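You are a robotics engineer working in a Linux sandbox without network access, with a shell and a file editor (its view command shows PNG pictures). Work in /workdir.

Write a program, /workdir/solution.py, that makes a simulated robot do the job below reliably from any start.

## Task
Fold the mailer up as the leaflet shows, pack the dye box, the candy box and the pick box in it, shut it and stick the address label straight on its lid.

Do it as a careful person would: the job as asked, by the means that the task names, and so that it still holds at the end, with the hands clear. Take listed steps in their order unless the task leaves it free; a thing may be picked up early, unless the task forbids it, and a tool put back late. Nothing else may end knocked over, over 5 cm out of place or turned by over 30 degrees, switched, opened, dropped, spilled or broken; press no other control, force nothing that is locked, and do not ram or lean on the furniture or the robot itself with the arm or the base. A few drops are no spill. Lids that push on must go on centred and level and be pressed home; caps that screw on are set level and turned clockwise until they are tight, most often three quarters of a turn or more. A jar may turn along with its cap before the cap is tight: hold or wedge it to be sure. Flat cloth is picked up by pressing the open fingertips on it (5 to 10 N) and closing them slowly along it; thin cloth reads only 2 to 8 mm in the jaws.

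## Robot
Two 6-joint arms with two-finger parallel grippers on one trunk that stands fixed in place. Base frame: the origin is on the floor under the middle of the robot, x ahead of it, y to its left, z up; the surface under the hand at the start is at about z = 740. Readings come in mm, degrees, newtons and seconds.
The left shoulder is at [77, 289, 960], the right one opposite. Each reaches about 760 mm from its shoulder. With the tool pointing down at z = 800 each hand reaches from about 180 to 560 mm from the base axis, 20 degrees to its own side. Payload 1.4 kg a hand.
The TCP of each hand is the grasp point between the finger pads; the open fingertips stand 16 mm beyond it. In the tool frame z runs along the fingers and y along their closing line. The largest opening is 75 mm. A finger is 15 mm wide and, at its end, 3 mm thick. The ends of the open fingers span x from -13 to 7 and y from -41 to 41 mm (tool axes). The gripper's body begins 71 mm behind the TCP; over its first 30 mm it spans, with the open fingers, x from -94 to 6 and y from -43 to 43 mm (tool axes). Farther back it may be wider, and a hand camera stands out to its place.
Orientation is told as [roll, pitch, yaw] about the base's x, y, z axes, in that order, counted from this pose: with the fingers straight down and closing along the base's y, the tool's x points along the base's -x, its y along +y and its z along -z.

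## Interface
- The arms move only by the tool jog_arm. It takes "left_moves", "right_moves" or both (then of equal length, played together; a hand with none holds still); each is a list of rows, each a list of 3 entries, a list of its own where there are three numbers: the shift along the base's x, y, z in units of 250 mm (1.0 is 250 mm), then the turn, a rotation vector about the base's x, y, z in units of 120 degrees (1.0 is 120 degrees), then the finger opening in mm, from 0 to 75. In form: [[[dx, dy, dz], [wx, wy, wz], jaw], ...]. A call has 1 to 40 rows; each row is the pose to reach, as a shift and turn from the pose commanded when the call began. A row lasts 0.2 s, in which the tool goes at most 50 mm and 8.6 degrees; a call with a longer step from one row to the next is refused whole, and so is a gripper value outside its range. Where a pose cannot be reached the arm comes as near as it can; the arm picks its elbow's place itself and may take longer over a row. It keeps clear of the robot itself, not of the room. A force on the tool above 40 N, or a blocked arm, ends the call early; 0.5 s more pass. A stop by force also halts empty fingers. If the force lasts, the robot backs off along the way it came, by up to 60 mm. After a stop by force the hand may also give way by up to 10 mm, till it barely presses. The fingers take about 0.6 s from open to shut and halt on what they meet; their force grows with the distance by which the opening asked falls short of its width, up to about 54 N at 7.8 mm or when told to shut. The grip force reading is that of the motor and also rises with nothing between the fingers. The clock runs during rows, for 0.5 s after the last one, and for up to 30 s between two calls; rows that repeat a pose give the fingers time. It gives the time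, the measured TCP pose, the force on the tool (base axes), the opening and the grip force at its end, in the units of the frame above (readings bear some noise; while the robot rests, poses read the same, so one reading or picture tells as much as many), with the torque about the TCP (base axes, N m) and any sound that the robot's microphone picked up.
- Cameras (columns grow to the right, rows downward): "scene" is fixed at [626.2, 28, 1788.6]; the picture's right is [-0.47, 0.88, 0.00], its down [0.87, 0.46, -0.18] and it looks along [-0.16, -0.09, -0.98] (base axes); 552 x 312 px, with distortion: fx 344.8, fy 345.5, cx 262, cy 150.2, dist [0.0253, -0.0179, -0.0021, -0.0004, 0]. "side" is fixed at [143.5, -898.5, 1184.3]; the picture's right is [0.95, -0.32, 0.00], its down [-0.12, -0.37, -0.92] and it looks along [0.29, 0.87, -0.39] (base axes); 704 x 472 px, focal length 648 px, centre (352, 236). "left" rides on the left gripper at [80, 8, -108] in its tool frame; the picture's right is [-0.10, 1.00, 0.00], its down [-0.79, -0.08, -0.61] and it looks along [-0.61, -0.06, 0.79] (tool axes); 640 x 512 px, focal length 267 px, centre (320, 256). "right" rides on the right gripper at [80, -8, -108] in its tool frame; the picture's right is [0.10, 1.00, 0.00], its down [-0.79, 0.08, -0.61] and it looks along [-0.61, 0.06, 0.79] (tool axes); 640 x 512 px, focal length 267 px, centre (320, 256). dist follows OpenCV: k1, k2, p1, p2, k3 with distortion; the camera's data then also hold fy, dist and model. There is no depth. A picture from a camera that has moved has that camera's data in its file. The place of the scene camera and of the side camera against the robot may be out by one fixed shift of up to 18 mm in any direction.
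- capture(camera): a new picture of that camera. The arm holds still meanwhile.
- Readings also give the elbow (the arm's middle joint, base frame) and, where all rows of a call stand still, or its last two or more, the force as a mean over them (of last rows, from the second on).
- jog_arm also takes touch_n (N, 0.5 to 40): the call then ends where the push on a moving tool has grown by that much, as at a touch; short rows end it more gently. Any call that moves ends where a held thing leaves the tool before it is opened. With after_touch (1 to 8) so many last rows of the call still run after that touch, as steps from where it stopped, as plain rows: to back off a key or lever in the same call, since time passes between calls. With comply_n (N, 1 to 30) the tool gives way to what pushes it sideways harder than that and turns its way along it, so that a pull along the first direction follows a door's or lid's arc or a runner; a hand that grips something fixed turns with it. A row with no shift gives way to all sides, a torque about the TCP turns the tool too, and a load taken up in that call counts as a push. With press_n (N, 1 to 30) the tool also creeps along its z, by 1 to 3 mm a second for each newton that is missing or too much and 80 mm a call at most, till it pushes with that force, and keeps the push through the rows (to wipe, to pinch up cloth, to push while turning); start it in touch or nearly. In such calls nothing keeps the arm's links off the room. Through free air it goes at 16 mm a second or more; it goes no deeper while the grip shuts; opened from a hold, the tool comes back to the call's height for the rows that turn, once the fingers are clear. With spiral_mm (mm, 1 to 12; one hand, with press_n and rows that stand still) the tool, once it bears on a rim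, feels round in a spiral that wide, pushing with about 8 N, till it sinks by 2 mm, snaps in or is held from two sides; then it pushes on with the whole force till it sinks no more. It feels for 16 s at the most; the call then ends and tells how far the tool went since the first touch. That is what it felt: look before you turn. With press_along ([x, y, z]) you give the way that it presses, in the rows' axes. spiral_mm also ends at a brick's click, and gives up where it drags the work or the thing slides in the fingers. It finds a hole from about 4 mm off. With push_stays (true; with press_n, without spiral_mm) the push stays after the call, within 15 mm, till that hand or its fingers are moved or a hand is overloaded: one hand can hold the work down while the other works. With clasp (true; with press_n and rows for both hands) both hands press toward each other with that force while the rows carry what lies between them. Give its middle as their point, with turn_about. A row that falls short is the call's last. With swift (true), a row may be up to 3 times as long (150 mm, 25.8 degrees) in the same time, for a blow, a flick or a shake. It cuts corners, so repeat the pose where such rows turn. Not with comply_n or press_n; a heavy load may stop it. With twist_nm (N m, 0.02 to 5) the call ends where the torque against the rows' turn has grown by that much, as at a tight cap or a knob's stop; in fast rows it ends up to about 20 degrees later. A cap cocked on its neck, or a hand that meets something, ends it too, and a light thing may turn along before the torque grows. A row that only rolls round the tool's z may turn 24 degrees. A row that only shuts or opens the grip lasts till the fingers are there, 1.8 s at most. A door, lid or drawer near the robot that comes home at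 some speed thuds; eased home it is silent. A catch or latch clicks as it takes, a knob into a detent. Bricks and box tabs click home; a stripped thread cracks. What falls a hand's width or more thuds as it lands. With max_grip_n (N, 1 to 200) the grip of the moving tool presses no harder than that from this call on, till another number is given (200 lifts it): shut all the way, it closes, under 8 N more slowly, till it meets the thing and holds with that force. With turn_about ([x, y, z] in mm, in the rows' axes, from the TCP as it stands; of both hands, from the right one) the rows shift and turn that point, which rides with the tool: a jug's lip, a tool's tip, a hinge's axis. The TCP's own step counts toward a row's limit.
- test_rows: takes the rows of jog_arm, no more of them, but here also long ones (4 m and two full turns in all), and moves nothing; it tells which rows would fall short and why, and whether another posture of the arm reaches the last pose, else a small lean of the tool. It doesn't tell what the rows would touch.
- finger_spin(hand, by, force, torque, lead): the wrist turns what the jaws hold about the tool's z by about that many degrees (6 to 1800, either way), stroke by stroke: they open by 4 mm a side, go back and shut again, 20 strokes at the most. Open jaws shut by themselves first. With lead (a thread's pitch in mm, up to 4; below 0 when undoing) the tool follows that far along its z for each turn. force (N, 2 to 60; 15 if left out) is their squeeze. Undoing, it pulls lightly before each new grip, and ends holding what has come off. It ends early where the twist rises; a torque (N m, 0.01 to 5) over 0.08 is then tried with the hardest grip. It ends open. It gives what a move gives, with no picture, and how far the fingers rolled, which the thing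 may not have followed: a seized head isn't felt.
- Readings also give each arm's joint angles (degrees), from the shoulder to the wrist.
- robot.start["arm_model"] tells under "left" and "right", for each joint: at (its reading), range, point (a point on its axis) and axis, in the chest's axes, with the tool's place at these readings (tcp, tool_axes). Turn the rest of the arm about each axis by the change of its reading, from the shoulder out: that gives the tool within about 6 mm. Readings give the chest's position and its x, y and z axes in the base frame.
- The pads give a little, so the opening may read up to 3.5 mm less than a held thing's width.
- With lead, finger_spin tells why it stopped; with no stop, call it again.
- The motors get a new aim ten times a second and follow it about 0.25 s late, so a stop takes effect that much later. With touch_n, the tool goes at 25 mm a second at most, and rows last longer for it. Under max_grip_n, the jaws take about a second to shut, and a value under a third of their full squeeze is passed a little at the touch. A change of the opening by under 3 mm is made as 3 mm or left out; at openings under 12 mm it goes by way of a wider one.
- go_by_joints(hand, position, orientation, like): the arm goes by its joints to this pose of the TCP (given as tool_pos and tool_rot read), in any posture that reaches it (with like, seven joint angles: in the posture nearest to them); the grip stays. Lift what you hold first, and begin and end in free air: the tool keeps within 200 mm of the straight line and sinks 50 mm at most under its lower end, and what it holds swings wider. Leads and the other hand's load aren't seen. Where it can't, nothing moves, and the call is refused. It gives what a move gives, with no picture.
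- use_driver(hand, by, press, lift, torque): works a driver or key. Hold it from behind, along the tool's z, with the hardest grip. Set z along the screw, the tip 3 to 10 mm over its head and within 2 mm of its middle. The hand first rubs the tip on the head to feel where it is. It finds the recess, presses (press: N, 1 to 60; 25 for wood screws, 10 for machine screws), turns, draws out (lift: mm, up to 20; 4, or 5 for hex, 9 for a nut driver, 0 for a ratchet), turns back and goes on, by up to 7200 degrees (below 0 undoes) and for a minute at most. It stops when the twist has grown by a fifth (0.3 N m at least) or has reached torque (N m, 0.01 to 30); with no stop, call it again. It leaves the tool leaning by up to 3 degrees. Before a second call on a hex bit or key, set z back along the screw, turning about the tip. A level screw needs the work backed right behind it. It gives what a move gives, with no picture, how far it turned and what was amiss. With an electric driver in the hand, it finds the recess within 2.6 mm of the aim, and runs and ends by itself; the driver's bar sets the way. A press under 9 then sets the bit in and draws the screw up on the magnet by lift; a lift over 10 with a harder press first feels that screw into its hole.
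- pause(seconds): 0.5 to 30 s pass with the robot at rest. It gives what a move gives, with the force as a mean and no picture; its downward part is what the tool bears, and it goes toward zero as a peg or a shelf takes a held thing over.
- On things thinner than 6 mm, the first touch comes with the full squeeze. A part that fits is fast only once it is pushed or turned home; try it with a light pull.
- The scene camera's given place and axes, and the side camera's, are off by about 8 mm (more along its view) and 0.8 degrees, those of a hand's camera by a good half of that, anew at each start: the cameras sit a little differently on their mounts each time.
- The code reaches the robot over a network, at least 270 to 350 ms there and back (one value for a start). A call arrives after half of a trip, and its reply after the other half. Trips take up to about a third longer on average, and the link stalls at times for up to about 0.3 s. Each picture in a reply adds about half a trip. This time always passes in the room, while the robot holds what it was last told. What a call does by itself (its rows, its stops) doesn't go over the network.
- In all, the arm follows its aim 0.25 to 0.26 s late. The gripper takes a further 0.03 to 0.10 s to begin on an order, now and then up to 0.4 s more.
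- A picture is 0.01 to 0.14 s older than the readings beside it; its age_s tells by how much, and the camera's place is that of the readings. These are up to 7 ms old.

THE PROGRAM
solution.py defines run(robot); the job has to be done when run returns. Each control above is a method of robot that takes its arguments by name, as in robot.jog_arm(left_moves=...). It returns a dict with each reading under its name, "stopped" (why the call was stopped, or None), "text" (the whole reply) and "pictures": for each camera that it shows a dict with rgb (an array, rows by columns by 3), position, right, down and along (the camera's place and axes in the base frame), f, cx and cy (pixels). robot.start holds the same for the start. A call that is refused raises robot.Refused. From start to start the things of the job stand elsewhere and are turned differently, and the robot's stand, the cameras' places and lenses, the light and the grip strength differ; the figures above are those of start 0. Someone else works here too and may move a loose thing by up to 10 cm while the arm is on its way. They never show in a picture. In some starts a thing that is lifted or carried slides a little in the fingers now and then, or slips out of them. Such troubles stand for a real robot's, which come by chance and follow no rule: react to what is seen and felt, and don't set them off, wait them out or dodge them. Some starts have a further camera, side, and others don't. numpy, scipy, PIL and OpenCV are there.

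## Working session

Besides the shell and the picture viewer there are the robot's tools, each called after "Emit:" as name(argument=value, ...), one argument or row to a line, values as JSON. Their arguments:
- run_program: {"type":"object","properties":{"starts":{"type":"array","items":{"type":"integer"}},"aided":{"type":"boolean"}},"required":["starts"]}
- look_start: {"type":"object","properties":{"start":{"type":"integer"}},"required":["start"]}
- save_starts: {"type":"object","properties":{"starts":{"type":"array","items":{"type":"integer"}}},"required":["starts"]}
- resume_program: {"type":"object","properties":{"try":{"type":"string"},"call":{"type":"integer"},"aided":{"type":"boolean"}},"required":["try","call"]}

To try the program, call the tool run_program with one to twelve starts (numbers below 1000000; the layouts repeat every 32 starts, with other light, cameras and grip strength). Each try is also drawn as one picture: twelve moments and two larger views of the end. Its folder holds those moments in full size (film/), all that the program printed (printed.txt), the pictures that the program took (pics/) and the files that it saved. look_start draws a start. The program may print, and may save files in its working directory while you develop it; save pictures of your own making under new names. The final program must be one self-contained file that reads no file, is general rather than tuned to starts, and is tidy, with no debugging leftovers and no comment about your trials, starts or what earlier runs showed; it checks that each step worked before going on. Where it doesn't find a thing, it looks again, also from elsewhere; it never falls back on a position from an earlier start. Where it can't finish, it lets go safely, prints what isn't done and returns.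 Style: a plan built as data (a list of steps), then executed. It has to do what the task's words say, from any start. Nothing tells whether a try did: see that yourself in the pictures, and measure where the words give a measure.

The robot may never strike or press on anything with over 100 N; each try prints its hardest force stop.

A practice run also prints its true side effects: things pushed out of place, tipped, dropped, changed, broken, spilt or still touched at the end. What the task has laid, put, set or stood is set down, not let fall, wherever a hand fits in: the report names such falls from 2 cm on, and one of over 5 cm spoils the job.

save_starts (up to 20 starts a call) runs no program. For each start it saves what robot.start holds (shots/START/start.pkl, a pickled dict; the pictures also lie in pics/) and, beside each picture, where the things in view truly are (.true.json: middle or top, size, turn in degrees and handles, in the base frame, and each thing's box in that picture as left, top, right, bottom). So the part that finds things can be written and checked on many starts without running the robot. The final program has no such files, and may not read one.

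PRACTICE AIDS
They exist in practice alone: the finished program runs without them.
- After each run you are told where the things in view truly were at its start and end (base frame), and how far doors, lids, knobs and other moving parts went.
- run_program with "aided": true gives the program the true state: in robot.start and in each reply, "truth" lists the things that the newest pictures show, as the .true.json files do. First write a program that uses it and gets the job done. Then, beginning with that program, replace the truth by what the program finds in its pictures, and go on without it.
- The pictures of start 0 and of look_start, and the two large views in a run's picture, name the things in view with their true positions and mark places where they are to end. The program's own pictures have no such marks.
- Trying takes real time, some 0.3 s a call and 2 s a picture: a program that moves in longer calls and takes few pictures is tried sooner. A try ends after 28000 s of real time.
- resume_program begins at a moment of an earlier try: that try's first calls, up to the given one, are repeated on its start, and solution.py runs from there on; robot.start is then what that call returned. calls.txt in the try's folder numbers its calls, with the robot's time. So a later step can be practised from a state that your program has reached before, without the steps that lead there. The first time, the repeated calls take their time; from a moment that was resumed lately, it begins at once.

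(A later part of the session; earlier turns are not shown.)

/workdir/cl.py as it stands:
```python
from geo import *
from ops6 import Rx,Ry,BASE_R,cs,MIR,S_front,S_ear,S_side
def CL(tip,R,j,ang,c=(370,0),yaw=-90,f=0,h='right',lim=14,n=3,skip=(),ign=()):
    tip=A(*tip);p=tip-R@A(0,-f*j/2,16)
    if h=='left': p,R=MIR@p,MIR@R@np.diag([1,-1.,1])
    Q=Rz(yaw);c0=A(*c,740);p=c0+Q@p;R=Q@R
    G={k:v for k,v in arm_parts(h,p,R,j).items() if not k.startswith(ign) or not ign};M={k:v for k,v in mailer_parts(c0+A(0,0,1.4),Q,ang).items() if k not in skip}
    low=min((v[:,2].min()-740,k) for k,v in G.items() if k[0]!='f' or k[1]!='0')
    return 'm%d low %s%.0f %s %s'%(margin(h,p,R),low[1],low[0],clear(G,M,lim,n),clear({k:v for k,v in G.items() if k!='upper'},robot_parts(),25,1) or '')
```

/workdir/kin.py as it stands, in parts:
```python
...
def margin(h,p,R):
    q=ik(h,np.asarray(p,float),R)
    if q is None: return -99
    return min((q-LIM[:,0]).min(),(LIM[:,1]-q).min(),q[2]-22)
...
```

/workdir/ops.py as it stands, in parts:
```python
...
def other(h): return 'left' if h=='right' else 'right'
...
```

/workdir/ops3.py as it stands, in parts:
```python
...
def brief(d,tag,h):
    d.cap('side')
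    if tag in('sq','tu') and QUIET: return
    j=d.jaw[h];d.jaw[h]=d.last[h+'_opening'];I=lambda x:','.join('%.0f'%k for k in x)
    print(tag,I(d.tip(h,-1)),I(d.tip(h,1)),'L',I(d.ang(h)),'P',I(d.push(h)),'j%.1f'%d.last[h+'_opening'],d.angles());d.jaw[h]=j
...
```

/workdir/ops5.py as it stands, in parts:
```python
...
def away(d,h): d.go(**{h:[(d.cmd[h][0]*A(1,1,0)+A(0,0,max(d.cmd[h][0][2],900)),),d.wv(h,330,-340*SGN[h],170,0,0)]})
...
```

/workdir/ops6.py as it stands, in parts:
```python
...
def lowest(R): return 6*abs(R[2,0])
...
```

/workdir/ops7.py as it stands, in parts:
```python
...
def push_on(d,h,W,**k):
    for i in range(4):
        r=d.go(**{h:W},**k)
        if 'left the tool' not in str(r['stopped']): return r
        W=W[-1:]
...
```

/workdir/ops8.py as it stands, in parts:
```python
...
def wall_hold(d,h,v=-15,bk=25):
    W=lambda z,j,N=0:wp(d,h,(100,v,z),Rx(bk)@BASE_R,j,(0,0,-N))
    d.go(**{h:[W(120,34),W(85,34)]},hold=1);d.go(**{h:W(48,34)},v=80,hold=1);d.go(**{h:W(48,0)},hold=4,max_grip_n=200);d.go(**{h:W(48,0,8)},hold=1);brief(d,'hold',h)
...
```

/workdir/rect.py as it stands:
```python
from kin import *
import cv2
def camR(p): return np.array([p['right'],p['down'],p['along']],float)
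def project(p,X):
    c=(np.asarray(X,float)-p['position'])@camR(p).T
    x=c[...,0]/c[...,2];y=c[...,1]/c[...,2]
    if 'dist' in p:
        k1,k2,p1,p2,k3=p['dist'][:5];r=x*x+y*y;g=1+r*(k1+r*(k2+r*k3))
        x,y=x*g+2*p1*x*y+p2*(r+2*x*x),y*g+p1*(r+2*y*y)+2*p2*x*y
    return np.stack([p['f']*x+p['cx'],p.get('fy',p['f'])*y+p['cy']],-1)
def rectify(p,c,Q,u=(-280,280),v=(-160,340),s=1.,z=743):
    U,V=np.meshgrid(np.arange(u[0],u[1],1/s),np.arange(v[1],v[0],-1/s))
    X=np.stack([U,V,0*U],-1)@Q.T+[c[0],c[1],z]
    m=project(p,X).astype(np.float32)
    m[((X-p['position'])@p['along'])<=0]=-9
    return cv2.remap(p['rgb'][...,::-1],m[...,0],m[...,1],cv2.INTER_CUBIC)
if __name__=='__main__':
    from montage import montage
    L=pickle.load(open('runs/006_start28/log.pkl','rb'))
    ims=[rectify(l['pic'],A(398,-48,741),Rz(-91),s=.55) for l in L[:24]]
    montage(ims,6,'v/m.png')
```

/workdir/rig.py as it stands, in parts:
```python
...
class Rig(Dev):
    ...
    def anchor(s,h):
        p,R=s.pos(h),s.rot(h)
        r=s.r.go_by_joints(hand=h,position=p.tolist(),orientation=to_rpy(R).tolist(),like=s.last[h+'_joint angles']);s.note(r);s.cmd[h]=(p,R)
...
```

Emit:
resume_program(
  try="087_start28",
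  call=388,
  aided=true,
)

```text
start 28: the program ran to its end; ended at 788 s after 49 calls; force stops 0; side effects: none; picture: runs/088_start28/film.png
truly, at the start (base frame, mm): mailer middle [398.0, -48.0, 741.0], turned -91.0 degrees; dye box middle [297.0, 176.0, 748.0], turned -103.0 degrees; mailer inside top [402.0, -48.0, 743.0], turned -91.0 degrees; candy box middle [419.0, 259.0, 748.0], turned -114.0 degrees; pick box middle [312.0, -389.0, 748.0], turned 175.0 degrees; address label middle [557.0, -285.0, 815.0], turned -121.0 degrees; mailer left front ear middle [308.0, 79.0, 741.0], turned to -0.0 degrees (shut 90.0, open 0.0); mailer right front ear middle [303.0, -173.0, 741.0], turned to -0.0 degrees (shut 90.0, open 0.0); mailer right outer wall middle [396.0, -187.0, 741.0], turned to -0.0 degrees (shut 90.0, open 0.0); mailer right wall top middle [395.0, -225.0, 741.0], turned to 0.0 degrees (shut 90.0, open 0.0); mailer left wall top middle [401.0, 128.0, 741.0], turned to 0.0 degrees (shut 90.0, open 0.0); mailer left outer wall middle [400.0, 90.0, 741.0], turned to -0.0 degrees (shut 90.0, open 0.0); mailer right inner wall middle [395.0, -263.0, 741.0], turned to 0.0 degrees (shut 90.0, open 0.0); mailer left inner wall middle [402.0, 166.0, 741.0], turned to 0.0 degrees (shut 90.0, open 0.0); mailer right back ear middle [489.0, -176.0, 741.0], turned to 0.0 degrees (shut 90.0, open 0.0); mailer front wall middle [304.0, -47.0, 741.0], turned to 0.0 degrees (shut 90.0, open 0.0)
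truly, at the end (base frame, mm): mailer middle [391.0, -10.0, 741.0], turned -91.0 degrees; dye box middle [262.0, 268.0, 748.0], turned -113.0 degrees; mailer inside top [395.0, -10.0, 743.0], turned -91.0 degrees; candy box middle [512.0, 267.0, 748.0], turned -1.0 degrees; pick box middle [312.0, -389.0, 748.0], turned 175.0 degrees; address label middle [557.0, -285.0, 815.0], turned -121.0 degrees; fresh egg middle [318.0, 356.0, 772.0], turned -90.0 degrees; fresh egg middle [390.0, 357.0, 772.0], turned -90.0 degrees; fresh egg middle [318.0, 418.0, 772.0], turned -90.0 degrees; fresh egg middle [390.0, 419.0, 772.0], turned -90.0 degrees; pulp tray middle [354.0, 419.0, 749.0], turned -90.0 degrees; fresh egg middle [318.0, 480.0, 772.0], turned -90.0 degrees; fresh egg middle [390.0, 481.0, 772.0], turned -90.0 degrees; mailer left wall top middle [394.0, 138.0, 798.0], turned to 51.2 degrees (shut 90.0, open 0.0); mailer right lid wing middle [454.0, -130.0, 869.0], turned to 0.7 degrees (shut 90.0, open 0.0); mailer right wall top middle [389.0, -111.0, 812.0], turned to 83.3 degrees (shut 90.0, open 0.0)
truly, parts that move: mailer left front ear turns from 90 (shut) to 0 (open) degrees: -0 at the start, -0 to 89.7 on the way, 88.6 at the end; mailer right front ear turns from 90 (shut) to 0 (open) degrees: -0 at the start, -0 to 90 on the way, 89.5 at the end; mailer right outer wall turns from 90 (shut) to 0 (open) degrees: -0 at the start, -0 to 90.3 on the way, 89.6 at the end; mailer right wall top turns from 90 (shut) to 0 (open) degrees: 0 at the start, 0 to 84.3 on the way, 83.3 at the end; mailer left wall top turns from 90 (shut) to 0 (open) degrees: 0 at the start, 0 to 98.2 on the way, 51.2 at the end; mailer left outer wall turns from 90 (shut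) to 0 (open) degrees: -0 at the start, -0 to 90 on the way, 49.5 at the end; mailer right inner wall turns from 90 (shut) to 0 (open) degrees: 0 at the start, 0 to 107.2 on the way, 96 at the end; mailer left inner wall turns from 90 (shut) to 0 (open) degrees: 0 at the start, 0 to 110.7 on the way, 59.7 at the end
  >  t=718 M[391.0, -7.0] -92.0 t0 BW=87 LBE=92 LFE=88 RFE=90 RIW=96 ROW=90 RWT=84
hold 94,-17,48 103,-17,48 L 0,25 P 0,1,-9 j8.7 M[391  -8 741] y-92.0 t0 BW=87 FW=86 LBE=91 LFE=87 LLWw=1 LWT=1 RFE=90 RIW=97 ROW=90 RWT=84
open 88,28,22 108,27,22 L -1,40 P 1,-3,5 j20.0 M[391  -8 741] y-92.0 t0 BW=87 FW=88 LBE=91 LFE=75 LLWw=1 LWT=1 RFE=90 RIW=97 ROW=90 RWT=84
  >  t=734 M[391.0, -8.0] -92.0 t0 BW=87 FW=88 LBE=91 LFE=75 RFE=90 RIW=97 ROW=90 RWT=84
b 91,-27,99 134,-9,62 L 46,25 P -5,4,-5 j60.0 M[391  -9 742] y-92.0 t0 LBE=91 LFE=90 LIW=28 LLWw=1 LOW=89 LWT=6 RFE=90 RIW=96 ROW=90 RWT=84
f 74,-19,33 111,-17,32 L 4,28 P 5,-3,-0 j37.4 M[391  -9 741] y-92.0 t0 FW=88 LBE=89 LFE=89 LIW=54 LOW=89 LWT=98 RFE=90 RIW=96 ROW=90 RWT=84
i 93,-17,30 102,-17,30 L -0,28 P 1,-4,4 j8.7 M[391 -10 742] y-91.0 t0 FW=87 LBE=90 LFE=90 LIW=111 LOW=90 LWT=69 RFE=90 RIW=96 ROW=90 RWT=84
  >  t=757 M[391.0, -10.0] -91.0 t0 BW=87 FW=87 LBE=89 LFE=89 LIW=60 LOW=50 LWT=52 RFE=90 RIW=96 ROW=90 RWT=84
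on 99,-17,75 99,-17,75 L -0,7 P -0,2,-5 j0.0 M[392 -10 741] y-91.0 t0 BW=87 FW=88 LBE=89 LFE=89 LIW=62 LLWw=1 LOW=49 LWT=55
N10 None [-3.  2.  8.] 99,-18,72 99,-18,72 L 0,7 P -0,1,-9 j0.0 M[392 -10 741] y-91.0 t0 BW=87 FW=88 LBE=89 LFE=89 LIW=63 LLWw=1 LOW=49 LWT=56
N18 None [ 0. -1. 18.] 98,-19,71 98,-19,71 L -0,7 P -1,1,-16 j0.0 M[392 -10 741] y-91.0 t0 BW=87 FW=88 LBE=90 LFE=89 LIW=65 LLWw=1 LOW=49 LWT=54
N26 None [-1.  1. 24.] 99,-19,70 99,-19,70 L -0,7 P -1,0,-22 j0.0 M[392 -10 741] y-91.0 t0 BW=87 FW=88 LBE=91 LFE=89 LIW=67 LLWw=1 LOW=49 LWT=52
N34 None [ 0. -0. 27.] 100,-22,66 100,-22,66 L -0,6 P -2,-1,-25 j0.0 M[392 -10 741] y-91.0 t0 BW=87 FW=88 LBE=92 LFE=90 LIW=68 LLWw=1 LOW=50 LWT=51
  >  t=782 M[391.0, -10.0] -91.0 t0 BW=87 FW=88 LBE=91 LFE=89 LIW=60 LOW=50 LWT=51 RFE=90 RIW=96 ROW=90 RWT=83
  >  t=786 M[391.0, -10.0] -91.0 t0 BW=87 FW=88 LBE=91 LFE=89 LIW=60 LOW=50 LWT=51 RFE=90 RIW=96 ROW=90 RWT=83
```

```bash
cd /workdir; sed -n 396,420p runs/088_start28/calls.txt | tr '\n' '|'
```

```text
396 728.5 s capture|397 730.5 s jog_arm|398 730.8 s capture|399 732.0 s go_by_joints|400 734.0 s jog_arm|401 734.6 s capture|402 735.1 s capture|403 737.7 s jog_arm|404 739.3 s jog_arm|405 743.0 s jog_arm|406 745.9 s jog_arm|407 746.2 s capture|408 749.6 s jog_arm|409 749.9 s capture|410 752.3 s jog_arm|411 752.6 s capture|412 754.4 s jog_arm|413 755.6 s jog_arm|414 756.7 s go_by_joints|415 757.0 s capture|416 757.5 s capture|417 760.7 s jog_arm|418 762.3 s jog_arm|419 763.4 s go_by_joints|420 765.6 s jog_arm|
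```

```bash
cd /workdir; cat > solution.py <<'EOF'
import sys; sys.path.insert(0,'/workdir')
from ops8 import *
def run(robot):
    d=Rig(robot);h='left';v=-20;bk=27
    d.c,d.Q=A(391,-9,742),Rz(-92)
    def W(ph,de,r,L,j,F=0,bk=bk):
        H=A(103.3,1.4)+70*cs(ph);n=cs(ph+de-90);t=H+6.8*cs(ph+max(de/4,min(90,de-42)))+r*cs(ph+de)+1.4*n
        return wp(d,h,(t[0],v,t[1]),Rx(bk)@Ry(L)@BASE_R,j,(-F*n[0],0,-F*n[1]),-1)
    T=lambda u,z,L,j,f=-1,F=(0,0,0),bk=bk,v=v:wp(d,h,(u,v,z),Rx(bk)@Ry(L)@BASE_R,j,F,f)
    d.cmd[h]=W(90,145,46,4,37,6)[:2];d.jaw[h]=37;d.jaw['right']=0
    def go(W,tag=None,**k):
        r=push_on(d,h,W if isinstance(W,list) else [W],**k)
        if tag: brief(d,tag,h)
        return r
    go([T(82,24,-3,25,F=(3,0,0))],'g',v=20,hold=2)
    go([T(90,28,-2,15,F=(2,0,0),bk=24)],'h',v=20,hold=2)
    go(T(100,32,0,0,0,bk=22),'sq',v=20,hold=6,max_grip_n=12)
    for k in range(3):
        r=go((None,),'down',hold=6,press_n=24,press_along=DOWN,push_stays=True)
        if r.get('heard'): break
    see(d)
EOF
```

```text
(no output)
```

Emit:
resume_program(
  try="088_start28",
  call=409,
  aided=true,
)

```text
start 28: the program ran to its end; ended at 761 s after 10 calls; force stops 0; side effects: pk box is still touched; pk box right side is still touched; pk box right inner is still touched; pk box left side is still touched; pk box left inner is still touched; picture: runs/089_start28/film.png
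truly, at the start (base frame, mm): mailer middle [398.0, -48.0, 741.0], turned -91.0 degrees; dye box middle [297.0, 176.0, 748.0], turned -103.0 degrees; mailer inside top [402.0, -48.0, 743.0], turned -91.0 degrees; candy box middle [419.0, 259.0, 748.0], turned -114.0 degrees; pick box middle [312.0, -389.0, 748.0], turned 175.0 degrees; address label middle [557.0, -285.0, 815.0], turned -121.0 degrees; mailer left front ear middle [308.0, 79.0, 741.0], turned to -0.0 degrees (shut 90.0, open 0.0); mailer right front ear middle [303.0, -173.0, 741.0], turned to -0.0 degrees (shut 90.0, open 0.0); mailer right outer wall middle [396.0, -187.0, 741.0], turned to -0.0 degrees (shut 90.0, open 0.0); mailer right wall top middle [395.0, -225.0, 741.0], turned to 0.0 degrees (shut 90.0, open 0.0); mailer left wall top middle [401.0, 128.0, 741.0], turned to 0.0 degrees (shut 90.0, open 0.0); mailer left outer wall middle [400.0, 90.0, 741.0], turned to -0.0 degrees (shut 90.0, open 0.0); mailer right inner wall middle [395.0, -263.0, 741.0], turned to 0.0 degrees (shut 90.0, open 0.0); mailer left inner wall middle [402.0, 166.0, 741.0], turned to 0.0 degrees (shut 90.0, open 0.0); mailer right back ear middle [489.0, -176.0, 741.0], turned to 0.0 degrees (shut 90.0, open 0.0); mailer front wall middle [304.0, -47.0, 741.0], turned to 0.0 degrees (shut 90.0, open 0.0)
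truly, at the end (base frame, mm): mailer middle [392.0, -10.0, 741.0], turned -92.0 degrees; dye box middle [262.0, 268.0, 748.0], turned -113.0 degrees; mailer inside top [396.0, -10.0, 743.0], turned -92.0 degrees; candy box middle [512.0, 267.0, 748.0], turned -1.0 degrees; pick box middle [312.0, -389.0, 748.0], turned 175.0 degrees; address label middle [557.0, -285.0, 815.0], turned -121.0 degrees; mailer left front ear middle [362.0, 91.0, 775.0], turned to 89.6 degrees (shut 90.0, open 0.0); mailer right wall top middle [389.0, -110.0, 812.0], turned to 83.9 degrees (shut 90.0, open 0.0); mailer left outer wall middle [395.0, 94.0, 777.0], turned to 90.0 degrees (shut 90.0, open 0.0); mailer left inner wall middle [395.0, 87.0, 778.0], turned to 95.2 degrees (shut 90.0, open 0.0); mailer right front ear middle [356.0, -109.0, 776.0], turned to 89.5 degrees (shut 90.0, open 0.0); mailer right inner wall middle [389.0, -106.0, 778.0], turned to 96.5 degrees (shut 90.0, open 0.0); mailer right outer wall middle [389.0, -113.0, 777.0], turned to 89.7 degrees (shut 90.0, open 0.0); mailer left wall top middle [395.0, 90.0, 812.0], turned to 85.1 degrees (shut 90.0, open 0.0); mailer front wall middle [332.0, -8.0, 776.0], turned to 89.2 degrees (shut 90.0, open 0.0); mailer right lid wing middle [449.0, -130.0, 869.0], turned to 0.7 degrees (shut 90.0, open 0.0)
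truly, parts that move: mailer left front ear turns from 90 (shut) to 0 (open) degrees: -0 at the start, -0 to 89.6 on the way, 89.6 at the end; mailer right front ear turns from 90 (shut) to 0 (open) degrees: -0 at the start, -0 to 90 on the way, 89.5 at the end; mailer right outer wall turns from 90 (shut) to 0 (open) degrees: -0 at the start, -0 to 90.3 on the way, 89.7 at the end; mailer right wall top turns from 90 (shut) to 0 (open) degrees: 0 at the start, 0 to 83.9 on the way, 83.9 at the end; mailer left wall top turns from 90 (shut) to 0 (open) degrees: 0 at the start, 0 to 98.2 on the way, 85.1 at the end; mailer left outer wall turns from 90 (shut) to 0 (open) degrees: -0 at the start, -0 to 90 on the way, 90 at the end; mailer right inner wall turns from 90 (shut) to 0 (open) degrees: 0 at the start, 0 to 96.7 on the way, 96.5 at the end; mailer left inner wall turns from 90 (shut) to 0 (open) degrees: 0 at the start, 0 to 105 on the way, 95.2 at the end
g 80,-17,27 104,-17,28 L -2,28 P 5,-1,-4 j24.4 M[391  -9 741] y-92.0 t0 FW=88 LBE=90 LFE=90 LIW=66 LOW=89 LWT=96 RFE=90 RIW=96 ROW=90 RWT=84
h 88,-15,30 104,-16,31 L -2,25 P 3,-3,0 j15.7 M[392 -10 742] y-92.0 t0 FW=88 LBE=90 LFE=90 LIW=98 LOW=89 LWT=74 RFE=90 RIW=96 ROW=90 RWT=84
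sq 90,-15,31 103,-16,31 L 1,23 P 3,-6,9 j12.5 M[392 -10 742] y-92.0 t0 FW=88 LBE=90 LFE=90 LIW=105 LOW=90 LWT=70 RFE=90 RIW=96 ROW=90 RWT=84
   ! None ['heard: click, click']
down 94,-15,9 103,-15,9 L 0,23 P -2,4,-18 j9.3 M[392 -10 741] y-92.0 t0 FW=89 LBE=90 LFE=90 LIW=97 LOW=90 LWT=84 RFE=90 RIW=96 ROW=90 RWT=84
  >  t=760 M[392.0, -10.0] -92.0 t0 FW=89 LBE=90 LFE=90 LIW=95 LOW=90 LWT=85 RFE=90 RIW=96 ROW=90 RWT=84
```

```bash
cd /workdir; cat vis.py; cat geo.py
```

```text
from rect import *
from scipy.ndimage import map_coordinates
def mirror(p): return [(-u,v) for u,v in p[::-1]]
def sym(p): return p+mirror(p)
def flipv(p): return [(u,-v) for u,v in p[::-1]]
EAR=[(100,61.5),(149.5,61.5),(153.5,65.5),(153.5,110.5),(129,124),(100,126.5)]
WING=[(92.5,131.5),(104.6,133.6),(114.7,138.6),(124.8,146.1),(134.9,156.2),(152.8,180.8),(152.8,214.5),(92.5,236.3)]
# name: parent, hinge point, hinge axis, outline (anticlockwise)
PANELS={'base':(None,(0,0),(1,0),sym([(103.3,-59),(103.3,59)])),
 'front':('base',(0,-59),(-1,0),[(0,-118.2),(7.3,-121.2),(10.3,-128.5),(100,-128.5),(100,-59),(-100,-59),(-100,-128.5),(-10.3,-128.5),(-7.3,-121.2)]),
 'back':('base',(0,59),(1,0),sym([(100,59),(100,129.2)])),
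 'lid':('back',(0,129.2),(1,0),sym([(92.5,129.2),(92.5,243.6)])),
 'flap':('lid',(0,243.6),(1,0),sym([(88.7,243.6),(88.7,287),(86,296),(79,303.5),(70,306.6)]))}
for s,n in((1,'R'),(-1,'L')):
    f=(lambda p:p) if s>0 else mirror
    for k,par,u,poly in(('outer','base',103.3,[(103.3,-59.2),(173.3,-59.2),(173.3,59.2),(103.3,59.2)]),('top','outer'+n,173.3,[(173.3,-56),(180.1,-55.7),(180.1,55.7),(173.3,56)]),
        ('inner','top'+n,180.1,[(180.1,-55.7),(247.3,-53),(247.3,53),(180.1,55.7)]),('bear','back',100,EAR),('fear','front',100,flipv(EAR)),('wing','lid',92.5,WING)):
        PANELS[k+n]=(par,(s*u,0),(0,-s),f(poly))
TRUE={'front':'front wall','back':'back wall','lid':'lid','flap':'tuck flap'}
for n,w in(('R','right'),('L','left')):
    for k,t in(('outer','outer wall'),('top','wall top'),('inner','inner wall'),('bear','back ear'),('fear','front ear'),('wing','lid wing')): TRUE[k+n]=w+' '+t
def frames(ang):
    F={}
    for k,(par,h,a,_) in PANELS.items():
        if par is None: F[k]=(np.eye(3),np.zeros(3));continue
        R,t=F[par];h=A(*h,0);r=rv(A(*a,0)*ang.get(k,0.));F[k]=(R@r,t+R@(h-r@h))
    return F
def inside(poly,P):
    poly=np.asarray(poly);a=poly;b=np.roll(poly,-1,0);x=P[:,0,None];y=P[:,1,None]
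    with np.errstate(all='ignore'):
        return (((a[:,1]>y)!=(b[:,1]>y))&(x<(b[:,0]-a[:,0])*(y-a[:,1])/(b[:,1]-a[:,1])+a[:,0])).sum(1)%2==1
def edge_samples(step=5):
    S={}
    for k,(_,_,_,poly) in PANELS.items():
        p=np.array(poly,float);o=[]
        for a,b in zip(p,np.roll(p,-1,0)):
            L=np.linalg.norm(b-a);n=max(1,int(L/step));t=(b-a)/L
            for i in range(n): o.append([*(a+(b-a)*(i+.5)/n),*t])
        S[k]=np.array(o)
    return S
SAMPLES=edge_samples()
def covered(F,eye,X,skip=None):
    """is there card on the ray from eye through X (mailer frame)"""
    hit=np.zeros(len(X),bool);D=X-eye
    for k,(R,t) in F.items():
        e=(eye-t)@R;d=D@R
        with np.errstate(all='ignore'): s=-e[2]/d[:,2]
        hit|=(s>0)&inside(PANELS[k][3],e[:2]+s[:,None]*d[:,:2])
    return hit
def redness(rgb):
    f=rgb.astype(np.float32);return f[...,0]-1.7*f[...,1]
def moved(p,x,pivot):
    """camera p after a turn x[3:] (degrees) about pivot and a shift x[:3]"""
    r=rv(x[3:]);q=dict(p);q['position']=pivot+r@(p['position']-pivot)+x[:3]
    for k in('right','down','along'): q[k]=r@p[k]
    return q
def silhouette(p,c,Q,ang,gap=4):
    F=frames(ang);eye=(p['position']-c)@Q;X=[];T=[];N=[];K=[];Lc=[]
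    for k,(R,t) in F.items():
        s=SAMPLES[k];z=np.zeros((len(s),1));x=np.hstack([s[:,:2],z]);tg=np.hstack([s[:,2:],z])@R.T;w=x@R.T+t
        n=np.cross(tg,w-eye);n/=np.linalg.norm(n,axis=1)[:,None]
        n*=np.sign((n*(np.hstack([s[:,3:],-s[:,2:3],z])@R.T)).sum(1))[:,None]
        x[:,2]=1.4*np.sign(n@R[:,2])
        X.append(x@R.T+t);T.append(tg);N.append(n);K+=[k]*len(s);Lc.append(x)
    X,T,N,Lc=map(np.vstack,(X,T,N,Lc));K=np.array(K)
    ok=~covered(F,eye,X+N*1.)&~covered(F,eye,X+N*gap)&((X@Q.T+c-p['position'])@p['along']>40)
    return X[ok],N[ok],K[ok],Lc[ok]
def search(p,red,Xw,Nw,reach):
    a=project(p,Xw);n=project(p,Xw+Nw)-a;sc=np.linalg.norm(n,axis=1);n/=sc[:,None]
    ts=np.arange(-reach-3,reach+3.01,.5);pts=a[:,None]+n[:,None]*ts[None,:,None]
    v=map_coordinates(red,[pts[...,1],pts[...,0]],order=1,cval=np.nan)
    g=map_coordinates(p['rgb'][...,1],[pts[...,1],pts[...,0]],order=1,output=np.float32)
    r=v+1.7*g
    i=np.arange(6,len(ts)-7)
    good=(v[:,i]>0)&(v[:,i+1]<=0)&(v[:,i-5]>.12*r[:,i-5]+4)&(v[:,i+6]<-.1*r[:,i+6]-4)&(r[:,i+6]>.5*r[:,i-5])
    cost=np.where(good,np.abs(ts[i]),1e9);j=cost.argmin(1);k=np.arange(len(a));ok=cost[k,j]<1e8;j=i[j]
    with np.errstate(all='ignore'): t=ts[j]+.5*v[k,j]/(v[k,j]-v[k,j+1])
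    return ok,a+n*t[:,None],n
def fit_camera(p,c,Q,ang={},reaches=(25,14,8,4,3,2),prior=(15,15,15,5,5,5)):
    red=cv2.GaussianBlur(redness(p['rgb']),(0,0),.7);x=np.zeros(6);pv=p['position'];W=np.diag(1/np.array(prior,float)**2)
    for reach in reaches:
        q=moved(p,x,pv);X,N,K,_=silhouette(q,c,Q,ang);Xw=X@Q.T+c
        ok,m,n=search(q,red,Xw,N@Q.T,reach);Xw,m,n=Xw[ok],m[ok],n[ok]
        res=lambda x:((project(moved(p,x,pv),Xw)-m)*n).sum(1)
        for it in range(4):
            r=res(x);J=np.array([(res(x+e*.01)-r)/.01 for e in np.eye(6)]).T
            s=max(.6,reach/4);w=1/(1+(r/s)**2)/s**2/4
            H=J.T@(J*w[:,None]);x=x-np.linalg.solve(H+W,J.T@(w*r)+W@x)
    return moved(p,x,pv),x,H,res(x),m
def draw(p,c,Q,ang={},im=None,col=(255,255,0),s=1):
    im=cv2.resize(p['rgb'][...,::-1],None,fx=s,fy=s,interpolation=cv2.INTER_CUBIC) if im is None else im
    for k,(R,t) in frames(ang).items():
        P=np.array([[*a,1.4] for a in PANELS[k][3]])@R.T+t;W=P@Q.T+c
        if ((W-p['position'])@p['along']).min()>10: cv2.polylines(im,[(((project(p,W)+.5)*s-.5)*16).astype(np.int32)],True,col,1,cv2.LINE_AA,4)
    return im
if __name__=='__main__':
    L=pickle.load(open('runs/006_start28/log.pkl','rb'));c,Q=A(398,-48,741.4),Rz(-91);O=[]
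    for l in L:
        p=l['pic'];t0=time.time();q,x,H,r,m=fit_camera(p,c,Q);h=l['cam']
        s=''
        if h in HANDS:
            t=np.array(l['read'][h+'_tool_pos'])+16*rpy(l['read'][h+'_tool_rot'])[:,2];s=p['position']+rv(x[3:])@(t-p['position'])+x[:3]-t
            O.append((h,l['read'],p,q,x,H))
        print(h,x,len(r),'%.2f'%np.median(abs(r)),'tip',s,joints(l['read'],h).round() if h in HANDS else '')
    print(time.time()-t0);pickle.dump(O,open('v/fits.pkl','wb'))
"""offline clearance checker and drawing (development only)"""
from vis import *
from scipy.spatial import ConvexHull
import itertools
def box(x,y,z): return np.array(list(itertools.product(x,y,z)),float)
SEC=[(16,-5.5,2),(-6,-29,5.5),(-28,-56,14),(-44,-94,23),(-55,-94,24.5)]
def grip_parts(jaw):
    o={}
    for s in(1,-1):
        for i,(a,b) in enumerate(zip(SEC,SEC[1:])):
            o['f%d%+d'%(i,s)]=np.vstack([box((x,6.5),(s*jaw/2,s*(jaw/2+t)),(z,)) for z,x,t in(a,b)])
    o['body']=box((-94,7),(-43,43),(-53,-81))
    c=np.radians(np.arange(0,360,45))
    o['motor']=np.array([(-44+30*np.cos(a),30*np.sin(a),z) for a in c for z in(-81,-205)])
    o['stick']=box((-15,80),(-6,6),(-119,-131));o['cam']=box((76,108),(-20,20),(-106,-140))
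    return o
def capsule(a,b,r):
    d=(b-a)/np.linalg.norm(b-a);e=np.cross(d,[.3,.5,.8]);e/=np.linalg.norm(e);f=np.cross(d,e)
    c=np.radians(np.arange(0,360,45))
    return np.array([p+r*(np.cos(t)*e+np.sin(t)*f) for t in c for p in(a,b)]+[a-d*r*.7,b+d*r*.7])
def arm_parts(h,p,R,jaw):
    o={k:v@R.T+p for k,v in grip_parts(jaw).items()};q=ik(h,p,R)
    if q is not None:
        _,_,P,Ax=fk(h,q,True)
        o['upper']=capsule(P[1],P[2],48);o['fore']=capsule(P[2],P[3],38);o['wrist']=capsule(P[3],P[4],38)
    return o
def mailer_parts(c,Q,ang):
    o={}
    for k,(R,t) in frames(ang).items():
        o[k]=(np.array([(*a,z) for a in PANELS[k][3] for z in(-1.4,1.4)])@R.T+t)@Q.T+c
    return o
def gap(a,b):
    """distance between convex point sets, negative when they overlap"""
    ca,cb=a.mean(0),b.mean(0);far=np.linalg.norm(ca-cb)-np.linalg.norm(a-ca,axis=1).max()-np.linalg.norm(b-cb,axis=1).max()
    if far>110: return far
    E=ConvexHull((a[:,None]-b[None]).reshape(-1,3),qhull_options='QJ').equations
    return E[:,3].max()
def clear(Aa,Bb,lim=10,n=4):
    o=sorted((round(gap(a,b)),k,l) for k,a in Aa.items() for l,b in Bb.items())
    seen=set();r=[]
    for g,k,l in o:
        if g<lim and l not in seen: seen.add(l);r.append('%s/%s %d'%(k,l,g))
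    return r[:n]
def view(groups,c,az,el,s=1.,size=(460,420),z0=60):
    im=np.full((size[1],size[0],3),235,np.uint8)
    al=A(np.cos(np.radians(el))*np.cos(np.radians(az)),np.cos(np.radians(el))*np.sin(np.radians(az)),-np.sin(np.radians(el)))
    r=A(np.sin(np.radians(az)),-np.cos(np.radians(az)),0);dn=np.cross(al,r);zb=np.full(size[::-1],1e9)
    Y,X=np.mgrid[:size[1],:size[0]]
    for col,parts in groups:
        for k,P in parts.items():
            W=(P-c-A(0,0,z0))@np.array([r,dn,al]).T*s+A(size[0]/2,size[1]/2,0);H=ConvexHull(W,qhull_options='QJ')
            for tri,e in zip(H.simplices,H.equations):
                if e[2]>-.02: continue
                m=np.zeros(size[::-1],np.uint8);cv2.fillConvexPoly(m,W[tri,:2].round().astype(np.int32),1)
                i=np.nonzero(m);z=-(e[0]*i[1]+e[1]*i[0]+e[3])/e[2];ok=z<zb[i];i=(i[0][ok],i[1][ok]);zb[i]=z[ok]
                im[i]=np.array(col)*(.6+.4*abs(e[:3]@A(.35,.55,.75)))
    return im
def robot_parts():
    o={'slab':box((-200,166),(-450,450),(795,855))}
    for s in(1,-1): o['col%+d'%s]=capsule(A(60,300*s,860),A(70,300*s,960),50)
    return o
```

```bash
cd /workdir; tail -1 runs/089_start28/calls.txt; cat >> ops8.py <<'EOF'
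def lid_v(d,z):
    b=90-now(d,'back wall');l=b-now(d,'lid');return 59+70.2*cs(b)[1]+(z-71.6)*np.tan(rad(l))
def wing(d,h,top=158,r=40,z=138,L=68):
    vl=lid_v(d,z)
    def W(a,r=r,c=None):
        t=A(92.5,vl)+r*A(cs(a)[0],-cs(a)[1])+np.interp(a,[0,90,150],[3.4,2,1.4])*A(cs(a)[1],cs(a)[0])
        c=np.interp(a,[100,135],[12,0]) if c is None else c;j=max(0,vl+1.4+c-t[1])
        F=np.interp(a,[0,90,160],[0,5,3])
        return wp(d,h,(t[0],t[1],z),Ry(L)@Rz(90)@BASE_R,j,(-F,0,0),-1)
    go=lambda W,**k:d.go(**{h:W},**k)
    p=W(-12,90);go([(p[0]+A(0,0,60),*p[1:]),p]);go(W(-22),v=80,hold=1)
    go([W(a) for a in np.linspace(-10,90,8)],v=40,hold=1);brief(d,'w90',h)
    go([W(a) for a in np.linspace(100,top,7)],v=30,hold=8);brief(d,'wtop',h)
    go([W(a) for a in np.linspace(top,70,7)]+[W(60,70)],v=50,hold=1);d.up(h,60);see(d)
def wall_free(d,h,by=85):
    d.go(**{h:(None,None,30)},hold=3);d.anchor(h);d.go(**{h:(d.cmd[h][0]-by*d.cmd[h][1][:,2],)},v=100);d.up(h,30)
EOF
cat > t.py <<'EOF'
from cl import *
ang=dict(front=90,back=90,outerR=90,outerL=90,topR=85,topL=85,innerR=95,innerL=95,bearR=90,bearL=90,fearR=90,fearL=90)
for a in(-20,30,90,130,160):
    r=40;t=A(92.5,59)+r*A(cs(a)[0],-cs(a)[1])+2*A(cs(a)[1],cs(a)[0]);j=max(0,60.4+np.interp(a,[100,135],[12,0])-t[1])
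    print(a,CL((*t,138),Ry(68)@Rz(90)@BASE_R,j,dict(ang,wingR=max(a,0)),c=(390,0),f=-1))
for a in(0,30,60,100):
  for out in (0,30,50):
    r=35;t=A(30,59,186)+Rx(a)@A(0,0,r)
    print(a,out,CL(t,Rx(a)@Ry(out)@Rz(90)@BASE_R,2,dict(ang,wingR=90,wingL=90,flap=a),c=(390,0),skip=('flap',)))
EOF
python t.py
cat > solution.py <<'EOF'
import sys; sys.path.insert(0,'/workdir')
from ops8 import *
def run(robot):
    d=Rig(robot);see(d)
    for h in HANDS: wall_free(d,h);away(d,h)
    see(d)
    for h in('right','left'):
        o=other(h);wall_hold(d,o);wing(d,h);away(d,h);wall_free(d,o);away(d,o);see(d)
EOF
```

```text
419 760.7 s capture
-20 m20 low cam84 ['f1+1/wingR 6'] 
30 m20 low cam84 ['f0+1/wingR -2'] 
90 m21 low cam84 ['f0+1/wingR -1', 'f0-1/lid 12'] 
130 m22 low cam84 ['f0+1/wingR -1', 'f0-1/lid 2', 'f1-1/flap 2'] 
160 m23 low cam84 ['f0+1/wingR 0', 'f0-1/lid 0', 'f1-1/flap 0'] 
0 0 m-99 low f1+1243 [] 
0 30 m18 low upper192 [] 
0 50 m39 low upper190 [] 
30 0 m35 low upper190 [] 
30 30 m60 low upper187 [] 
30 50 m55 low upper187 [] 
60 0 m41 low upper188 [] 
60 30 m35 low upper186 [] 
60 50 m28 low cam184 [] 
100 0 m-23 low wrist87 [] ['fore/slab 2']
100 30 m-28 low wrist100 [] ['wrist/slab 5']
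100 50 m-29 low wrist109 ['body/wingR 6'] 
```

Emit:
resume_program(
  try="089_start28",
  call=419,
  aided=true,
)

```text
start 28: the program ran to its end; ended at 866 s after 60 calls; force stops 0; side effects: none; picture: runs/090_start28/film.png
truly, at the start (base frame, mm): mailer middle [398.0, -48.0, 741.0], turned -91.0 degrees; dye box middle [297.0, 176.0, 748.0], turned -103.0 degrees; mailer inside top [402.0, -48.0, 743.0], turned -91.0 degrees; candy box middle [419.0, 259.0, 748.0], turned -114.0 degrees; pick box middle [312.0, -389.0, 748.0], turned 175.0 degrees; address label middle [557.0, -285.0, 815.0], turned -121.0 degrees; mailer left front ear middle [308.0, 79.0, 741.0], turned to -0.0 degrees (shut 90.0, open 0.0); mailer right front ear middle [303.0, -173.0, 741.0], turned to -0.0 degrees (shut 90.0, open 0.0); mailer right outer wall middle [396.0, -187.0, 741.0], turned to -0.0 degrees (shut 90.0, open 0.0); mailer right wall top middle [395.0, -225.0, 741.0], turned to 0.0 degrees (shut 90.0, open 0.0); mailer left wall top middle [401.0, 128.0, 741.0], turned to 0.0 degrees (shut 90.0, open 0.0); mailer left outer wall middle [400.0, 90.0, 741.0], turned to -0.0 degrees (shut 90.0, open 0.0); mailer right inner wall middle [395.0, -263.0, 741.0], turned to 0.0 degrees (shut 90.0, open 0.0); mailer left inner wall middle [402.0, 166.0, 741.0], turned to 0.0 degrees (shut 90.0, open 0.0); mailer right back ear middle [489.0, -176.0, 741.0], turned to 0.0 degrees (shut 90.0, open 0.0); mailer front wall middle [304.0, -47.0, 741.0], turned to 0.0 degrees (shut 90.0, open 0.0)
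truly, at the end (base frame, mm): mailer middle [416.0, -11.0, 741.0], turned -93.0 degrees; dye box middle [262.0, 268.0, 748.0], turned -113.0 degrees; mailer inside top [420.0, -12.0, 743.0], turned -93.0 degrees; candy box middle [512.0, 267.0, 748.0], turned -1.0 degrees; pick box middle [312.0, -389.0, 748.0], turned 175.0 degrees; address label middle [557.0, -285.0, 815.0], turned -121.0 degrees; fresh egg middle [318.0, 356.0, 772.0], turned -90.0 degrees; fresh egg middle [390.0, 357.0, 772.0], turned -90.0 degrees; fresh egg middle [318.0, 418.0, 772.0], turned -90.0 degrees; fresh egg middle [390.0, 419.0, 772.0], turned -90.0 degrees; pulp tray middle [354.0, 419.0, 749.0], turned -90.0 degrees; fresh egg middle [318.0, 480.0, 772.0], turned -90.0 degrees; fresh egg middle [390.0, 481.0, 772.0], turned -90.0 degrees; mailer right lid wing middle [443.0, -106.0, 869.0], turned to 87.8 degrees (shut 90.0, open 0.0); mailer right wall top middle [411.0, -111.0, 812.0], turned to 79.8 degrees (shut 90.0, open 0.0); rack handle middle [307.0, 555.0, 762.0], turned -90.0 degrees
truly, parts that move: mailer left front ear turns from 90 (shut) to 0 (open) degrees: -0 at the start, -0 to 90 on the way, 89.5 at the end; mailer right front ear turns from 90 (shut) to 0 (open) degrees: -0 at the start, -0 to 89.8 on the way, 89.5 at the end; mailer right outer wall turns from 90 (shut) to 0 (open) degrees: -0 at the start, -0 to 90.2 on the way, 89.7 at the end; mailer right wall top turns from 90 (shut) to 0 (open) degrees: 0 at the start, 0 to 83.9 on the way, 79.8 at the end; mailer left wall top turns from 90 (shut) to 0 (open) degrees: 0 at the start, 0 to 98.2 on the way, 84.8 at the end; mailer left outer wall turns from 90 (shut) to 0 (open) degrees: -0 at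 the start, -0 to 90.3 on the way, 89.6 at the end; mailer right inner wall turns from 90 (shut) to 0 (open) degrees: 0 at the start, 0 to 100.4 on the way, 99.5 at the end; mailer left inner wall turns from 90 (shut) to 0 (open) degrees: 0 at the start, 0 to 105 on the way, 94.6 at the end
  >  t=761 M[392.0, -10.0] -92.0 t0 FW=89 LFE=90 LIW=95 LOW=90 LWT=85 RBE=90 RFE=90 RIW=96 ROW=90 RWT=84
  >  t=780 M[392.0, -10.0] -92.0 t0 BW=89 FW=89 LFE=90 LIW=95 LOW=90 LWT=85 RBE=90 RFE=90 RIW=96 ROW=90 RWT=83
hold 94,-18,48 103,-18,48 L 0,25 P -0,1,-9 j9.0 M[392 -10 742] y-92.0 t0 BW=89 FW=89 LFE=90 LIW=96 LLWw=1 LOW=90 LWT=85 RIW=96 RWT=83
w90 92,19,139 92,73,139 L 69,-1 P -0,-1,1 j54.5 M[390 -10 743] y-93.0 t1 FW=89 L=1 LFE=90 LIW=95 LLWw=1 LOW=90 LWT=85 RBE=90 RLWw=92 RWT=83
wtop 55,42,139 54,59,139 L 69,-2 P -2,1,-0 j17.1 M[391 -10 743] y-93.0 t1 FW=89 LFE=90 LIW=95 LLWw=1 LOW=90 LWT=85 RLWw=158 RWT=83 TF=-1
  >  t=809 M[391.0, -10.0] -93.0 t0 BW=90 FW=89 LFE=90 LIW=95 LOW=90 LWT=85 RBE=90 RFE=90 RIW=96 RLWw=88 ROW=90 RWT=83
  >  t=823 M[391.0, -10.0] -93.0 t0 BW=90 FW=89 LFE=90 LIW=95 LOW=90 LWT=85 RBE=90 RFE=90 RIW=96 RLWw=88 ROW=90 RWT=83
hold 94,-11,51 103,-11,51 L 0,26 P 0,-1,-12 j8.7 M[409 -11 742] y-92.0 t0 BW=90 FW=89 L=5 RBE=90 RFE=90 RIW=100 RLWw=80 ROW=90 RWT=80
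w90 92,6,139 92,61,137 L 69,-3 P -3,3,1 j54.5 M[411 -12 742] y-93.0 t0 FW=90 LIW=95 LLWw=-11 LWT=85 RBE=90 RFE=90 RIW=100 RLWw=81 ROW=90 RWT=80
wtop 53,30,143 53,47,143 L 70,-4 P -5,4,-2 j17.1 M[412 -12 742] y-93.0 t0 L=5 LLWw=-4 LWT=85 RBE=90 RFE=90 RIW=100 RLWw=80 ROW=90 RWT=80 TF=-1
  >  t=852 M[415.0, -13.0] -94.0 t0 BW=90 FW=90 L=4 LFE=90 LIW=95 LOW=90 LWT=85 RBE=90 RFE=90 RIW=100 RLWw=80 ROW=90 RWT=80
  >  t=865 M[416.0, -11.0] -93.0 t0 BW=90 FW=90 LFE=90 LIW=95 LOW=90 LWT=85 RBE=90 RFE=90 RIW=100 RLWw=88 ROW=90 RWT=80
```

```bash
cd /workdir; cat > t.py <<'EOF'
from cl import *
ang=dict(front=90,back=90,outerR=90,outerL=90,topR=85,topL=85,innerR=95,innerL=95,bearR=90,bearL=90,fearR=90,fearL=90)
for c in((390,0),(390,-60),(430,0)):
  print(c)
  for out in (0,20,40,60,70,80,90):
    o=[]
    for a in(0,20,40,60,70,80,90,100,110):
        r=35;t=A(65,59,186)+Rx(a)@A(0,0,r);R=Rx(a)@Ry(out)@Rz(90)@BASE_R;Q=Rz(-90)
        o.append(margin('right',A(*c,740)+Q@(t-16*R[:,2]),Q@R))
    print(out,np.round(o))
EOF
python t.py
```

```text
(390, 0)
0 [-99.  24.  54.  43.  36.  31.   1. -28. -47.]
20 [  9.  42.  57.  36.  28.  18. -10. -32. -48.]
40 [ 27.  55.  46.  26.  19.   9. -16. -36. -49.]
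60 [ 31.  37.  40.  24.  19.   5. -15. -31. -43.]
70 [ 21.  25.  29.  26.  21.   5. -11. -25. -36.]
80 [ 12.  15.  17.  19.  17.   5.  -7. -17. -26.]
90 [ 6.  6.  7.  7.  6.  2. -2. -5. -7.]
(390, -60)
0 [ -4.  30.  59.  40.  31.  25.  -8. -36. -54.]
20 [ 11.  43.  49.  27.  18.  12. -19. -44. -58.]
40 [ 22.  46.  42.  21.  12.   5. -25. -47. -59.]
60 [ 28.  31.  34.  22.  16.   5. -19. -38. -51.]
70 [ 18.  19.  20.  22.  20.   7. -14. -31. -45.]
80 [  8.   8.   8.   9.   9.   9.  -8. -25. -39.]
90 [-62. -47. -41. -34. -31. -29. -27. -25. -24.]
(430, 0)
0 [-99.  20.  54.  47.  41.  34.   4. -21. -39.]
20 [-99.  39.  55.  42.  34.  20.  -5. -25. -40.]
40 [ 20.  53.  50.  34.  26.  13. -10. -28. -41.]
60 [ 30.  36.  41.  33.  28.  10.  -7. -22. -34.]
70 [ 20.  24.  28.  31.  26.  11.  -4. -17. -27.]
80 [ 11.  14.  16.  18.  19.  11.   0. -10. -18.]
90 [5. 5. 6. 6. 6. 7. 5. 3. 1.]
```

```bash
cd /workdir; grep -n "" runs/090_start28/calls.txt | sed -n 446,456p | tr '\n' '|'; cat >> ops8.py <<'EOF'
def front_hold(d,h,u=65,out=25):
    W=lambda z,j,N=0:wp(d,h,(u+(z-45)*.45,-59.5,z),Ry(out)@Rz(90)@BASE_R,j,(0,0,-N))
    d.go(**{h:[W(120,30),W(85,30)]},hold=1);d.go(**{h:W(45,30)},v=80,hold=1);d.go(**{h:W(45,0)},hold=4,max_grip_n=200);d.go(**{h:W(45,0,8)},hold=1);brief(d,'hold',h)
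def flap_pinch(d,h,out=45,u=45,r=36,top=78,back=20):
    l0=now(d,'lid')+now(d,'back wall')-90;f0=now(d,'tuck flap')+l0
    def W(a,l=l0,j=0,o=0):
        R=Rx(a)@Ry(out)@Rz(90)@BASE_R;return wp(d,h,A(u,59,71.6)+Rx(l)@A(0,0,114.4)+Rx(a)@A(0,0,r)-o*R[:,2],R,j)
    go=lambda W,**k:d.go(**{h:W},**k)
    p=W(f0,j=44,o=70);go([(d.cmd[h][0]*A(1,1,0)+A(0,0,p[0][2]),),p]);go(W(f0,j=44),v=80,hold=1);go(W(f0),hold=4,max_grip_n=200);brief(d,'pinch',h)
    go([W(f0+(top-f0)*t,l0-back*t) for t in np.linspace(0,1,8)],hold=8);brief(d,'flap',h)
    go([W(top-(top-52)*t,(l0-back)*(1-t)) for t in np.linspace(0,1,4)]);go(W(52,0,30),hold=3);go(W(52,0,30,70));see(d)
def flap_die(d,h,top=150,r=44,u=25,out=25):
    l0=now(d,'lid')+now(d,'back wall')-90
    def W(a,r=r,dz=0):
        t=Rx(a)@A(0,1.4,r);c=np.interp(a,[60,110],[8,0]);j=1.4+c-t[1]
        return wp(d,h,A(u,59,71.6)+Rx(l0)@(A(0,0,114.4+dz+lowest(Ry(out)@Rz(90)@BASE_R))+t),Rx(l0)@Ry(out)@Rz(90)@BASE_R,j,(0,0,-np.interp(a,[50,100,150],[0,9,7])),-1)
    go=lambda W,**k:d.go(**{h:W},**k)
    go([W(60,dz=70),W(60,dz=25)]);go([W(a) for a in np.linspace(60,100,5)],v=30,hold=1);brief(d,'d100',h)
    go([W(a) for a in np.linspace(110,top,5)],v=30,hold=6);brief(d,'dtop',h)
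    go([W(a) for a in np.linspace(top,70,7)]+[W(70,dz=40)],v=60);see(d)
EOF
cat > solution.py <<'EOF'
import sys; sys.path.insert(0,'/workdir')
from ops8 import *
def run(robot):
    d=Rig(robot);see(d);d.anchor('left');d.anchor('right')
    front_hold(d,'right');wing(d,'left');away(d,'left');wall_free(d,'right',60);away(d,'right');see(d)
    front_hold(d,'left');flap_pinch(d,'right');flap_die(d,'right')
EOF
```

```text
446:446 808.6 s jog_arm|447:447 809.0 s capture|448:448 809.4 s capture|449:449 813.4 s jog_arm|450:450 816.5 s jog_arm|451:451 817.5 s go_by_joints|452:452 819.4 s jog_arm|453:453 820.9 s jog_arm|454:454 823.3 s jog_arm|455:455 823.6 s capture|456:456 824.1 s capture|
```

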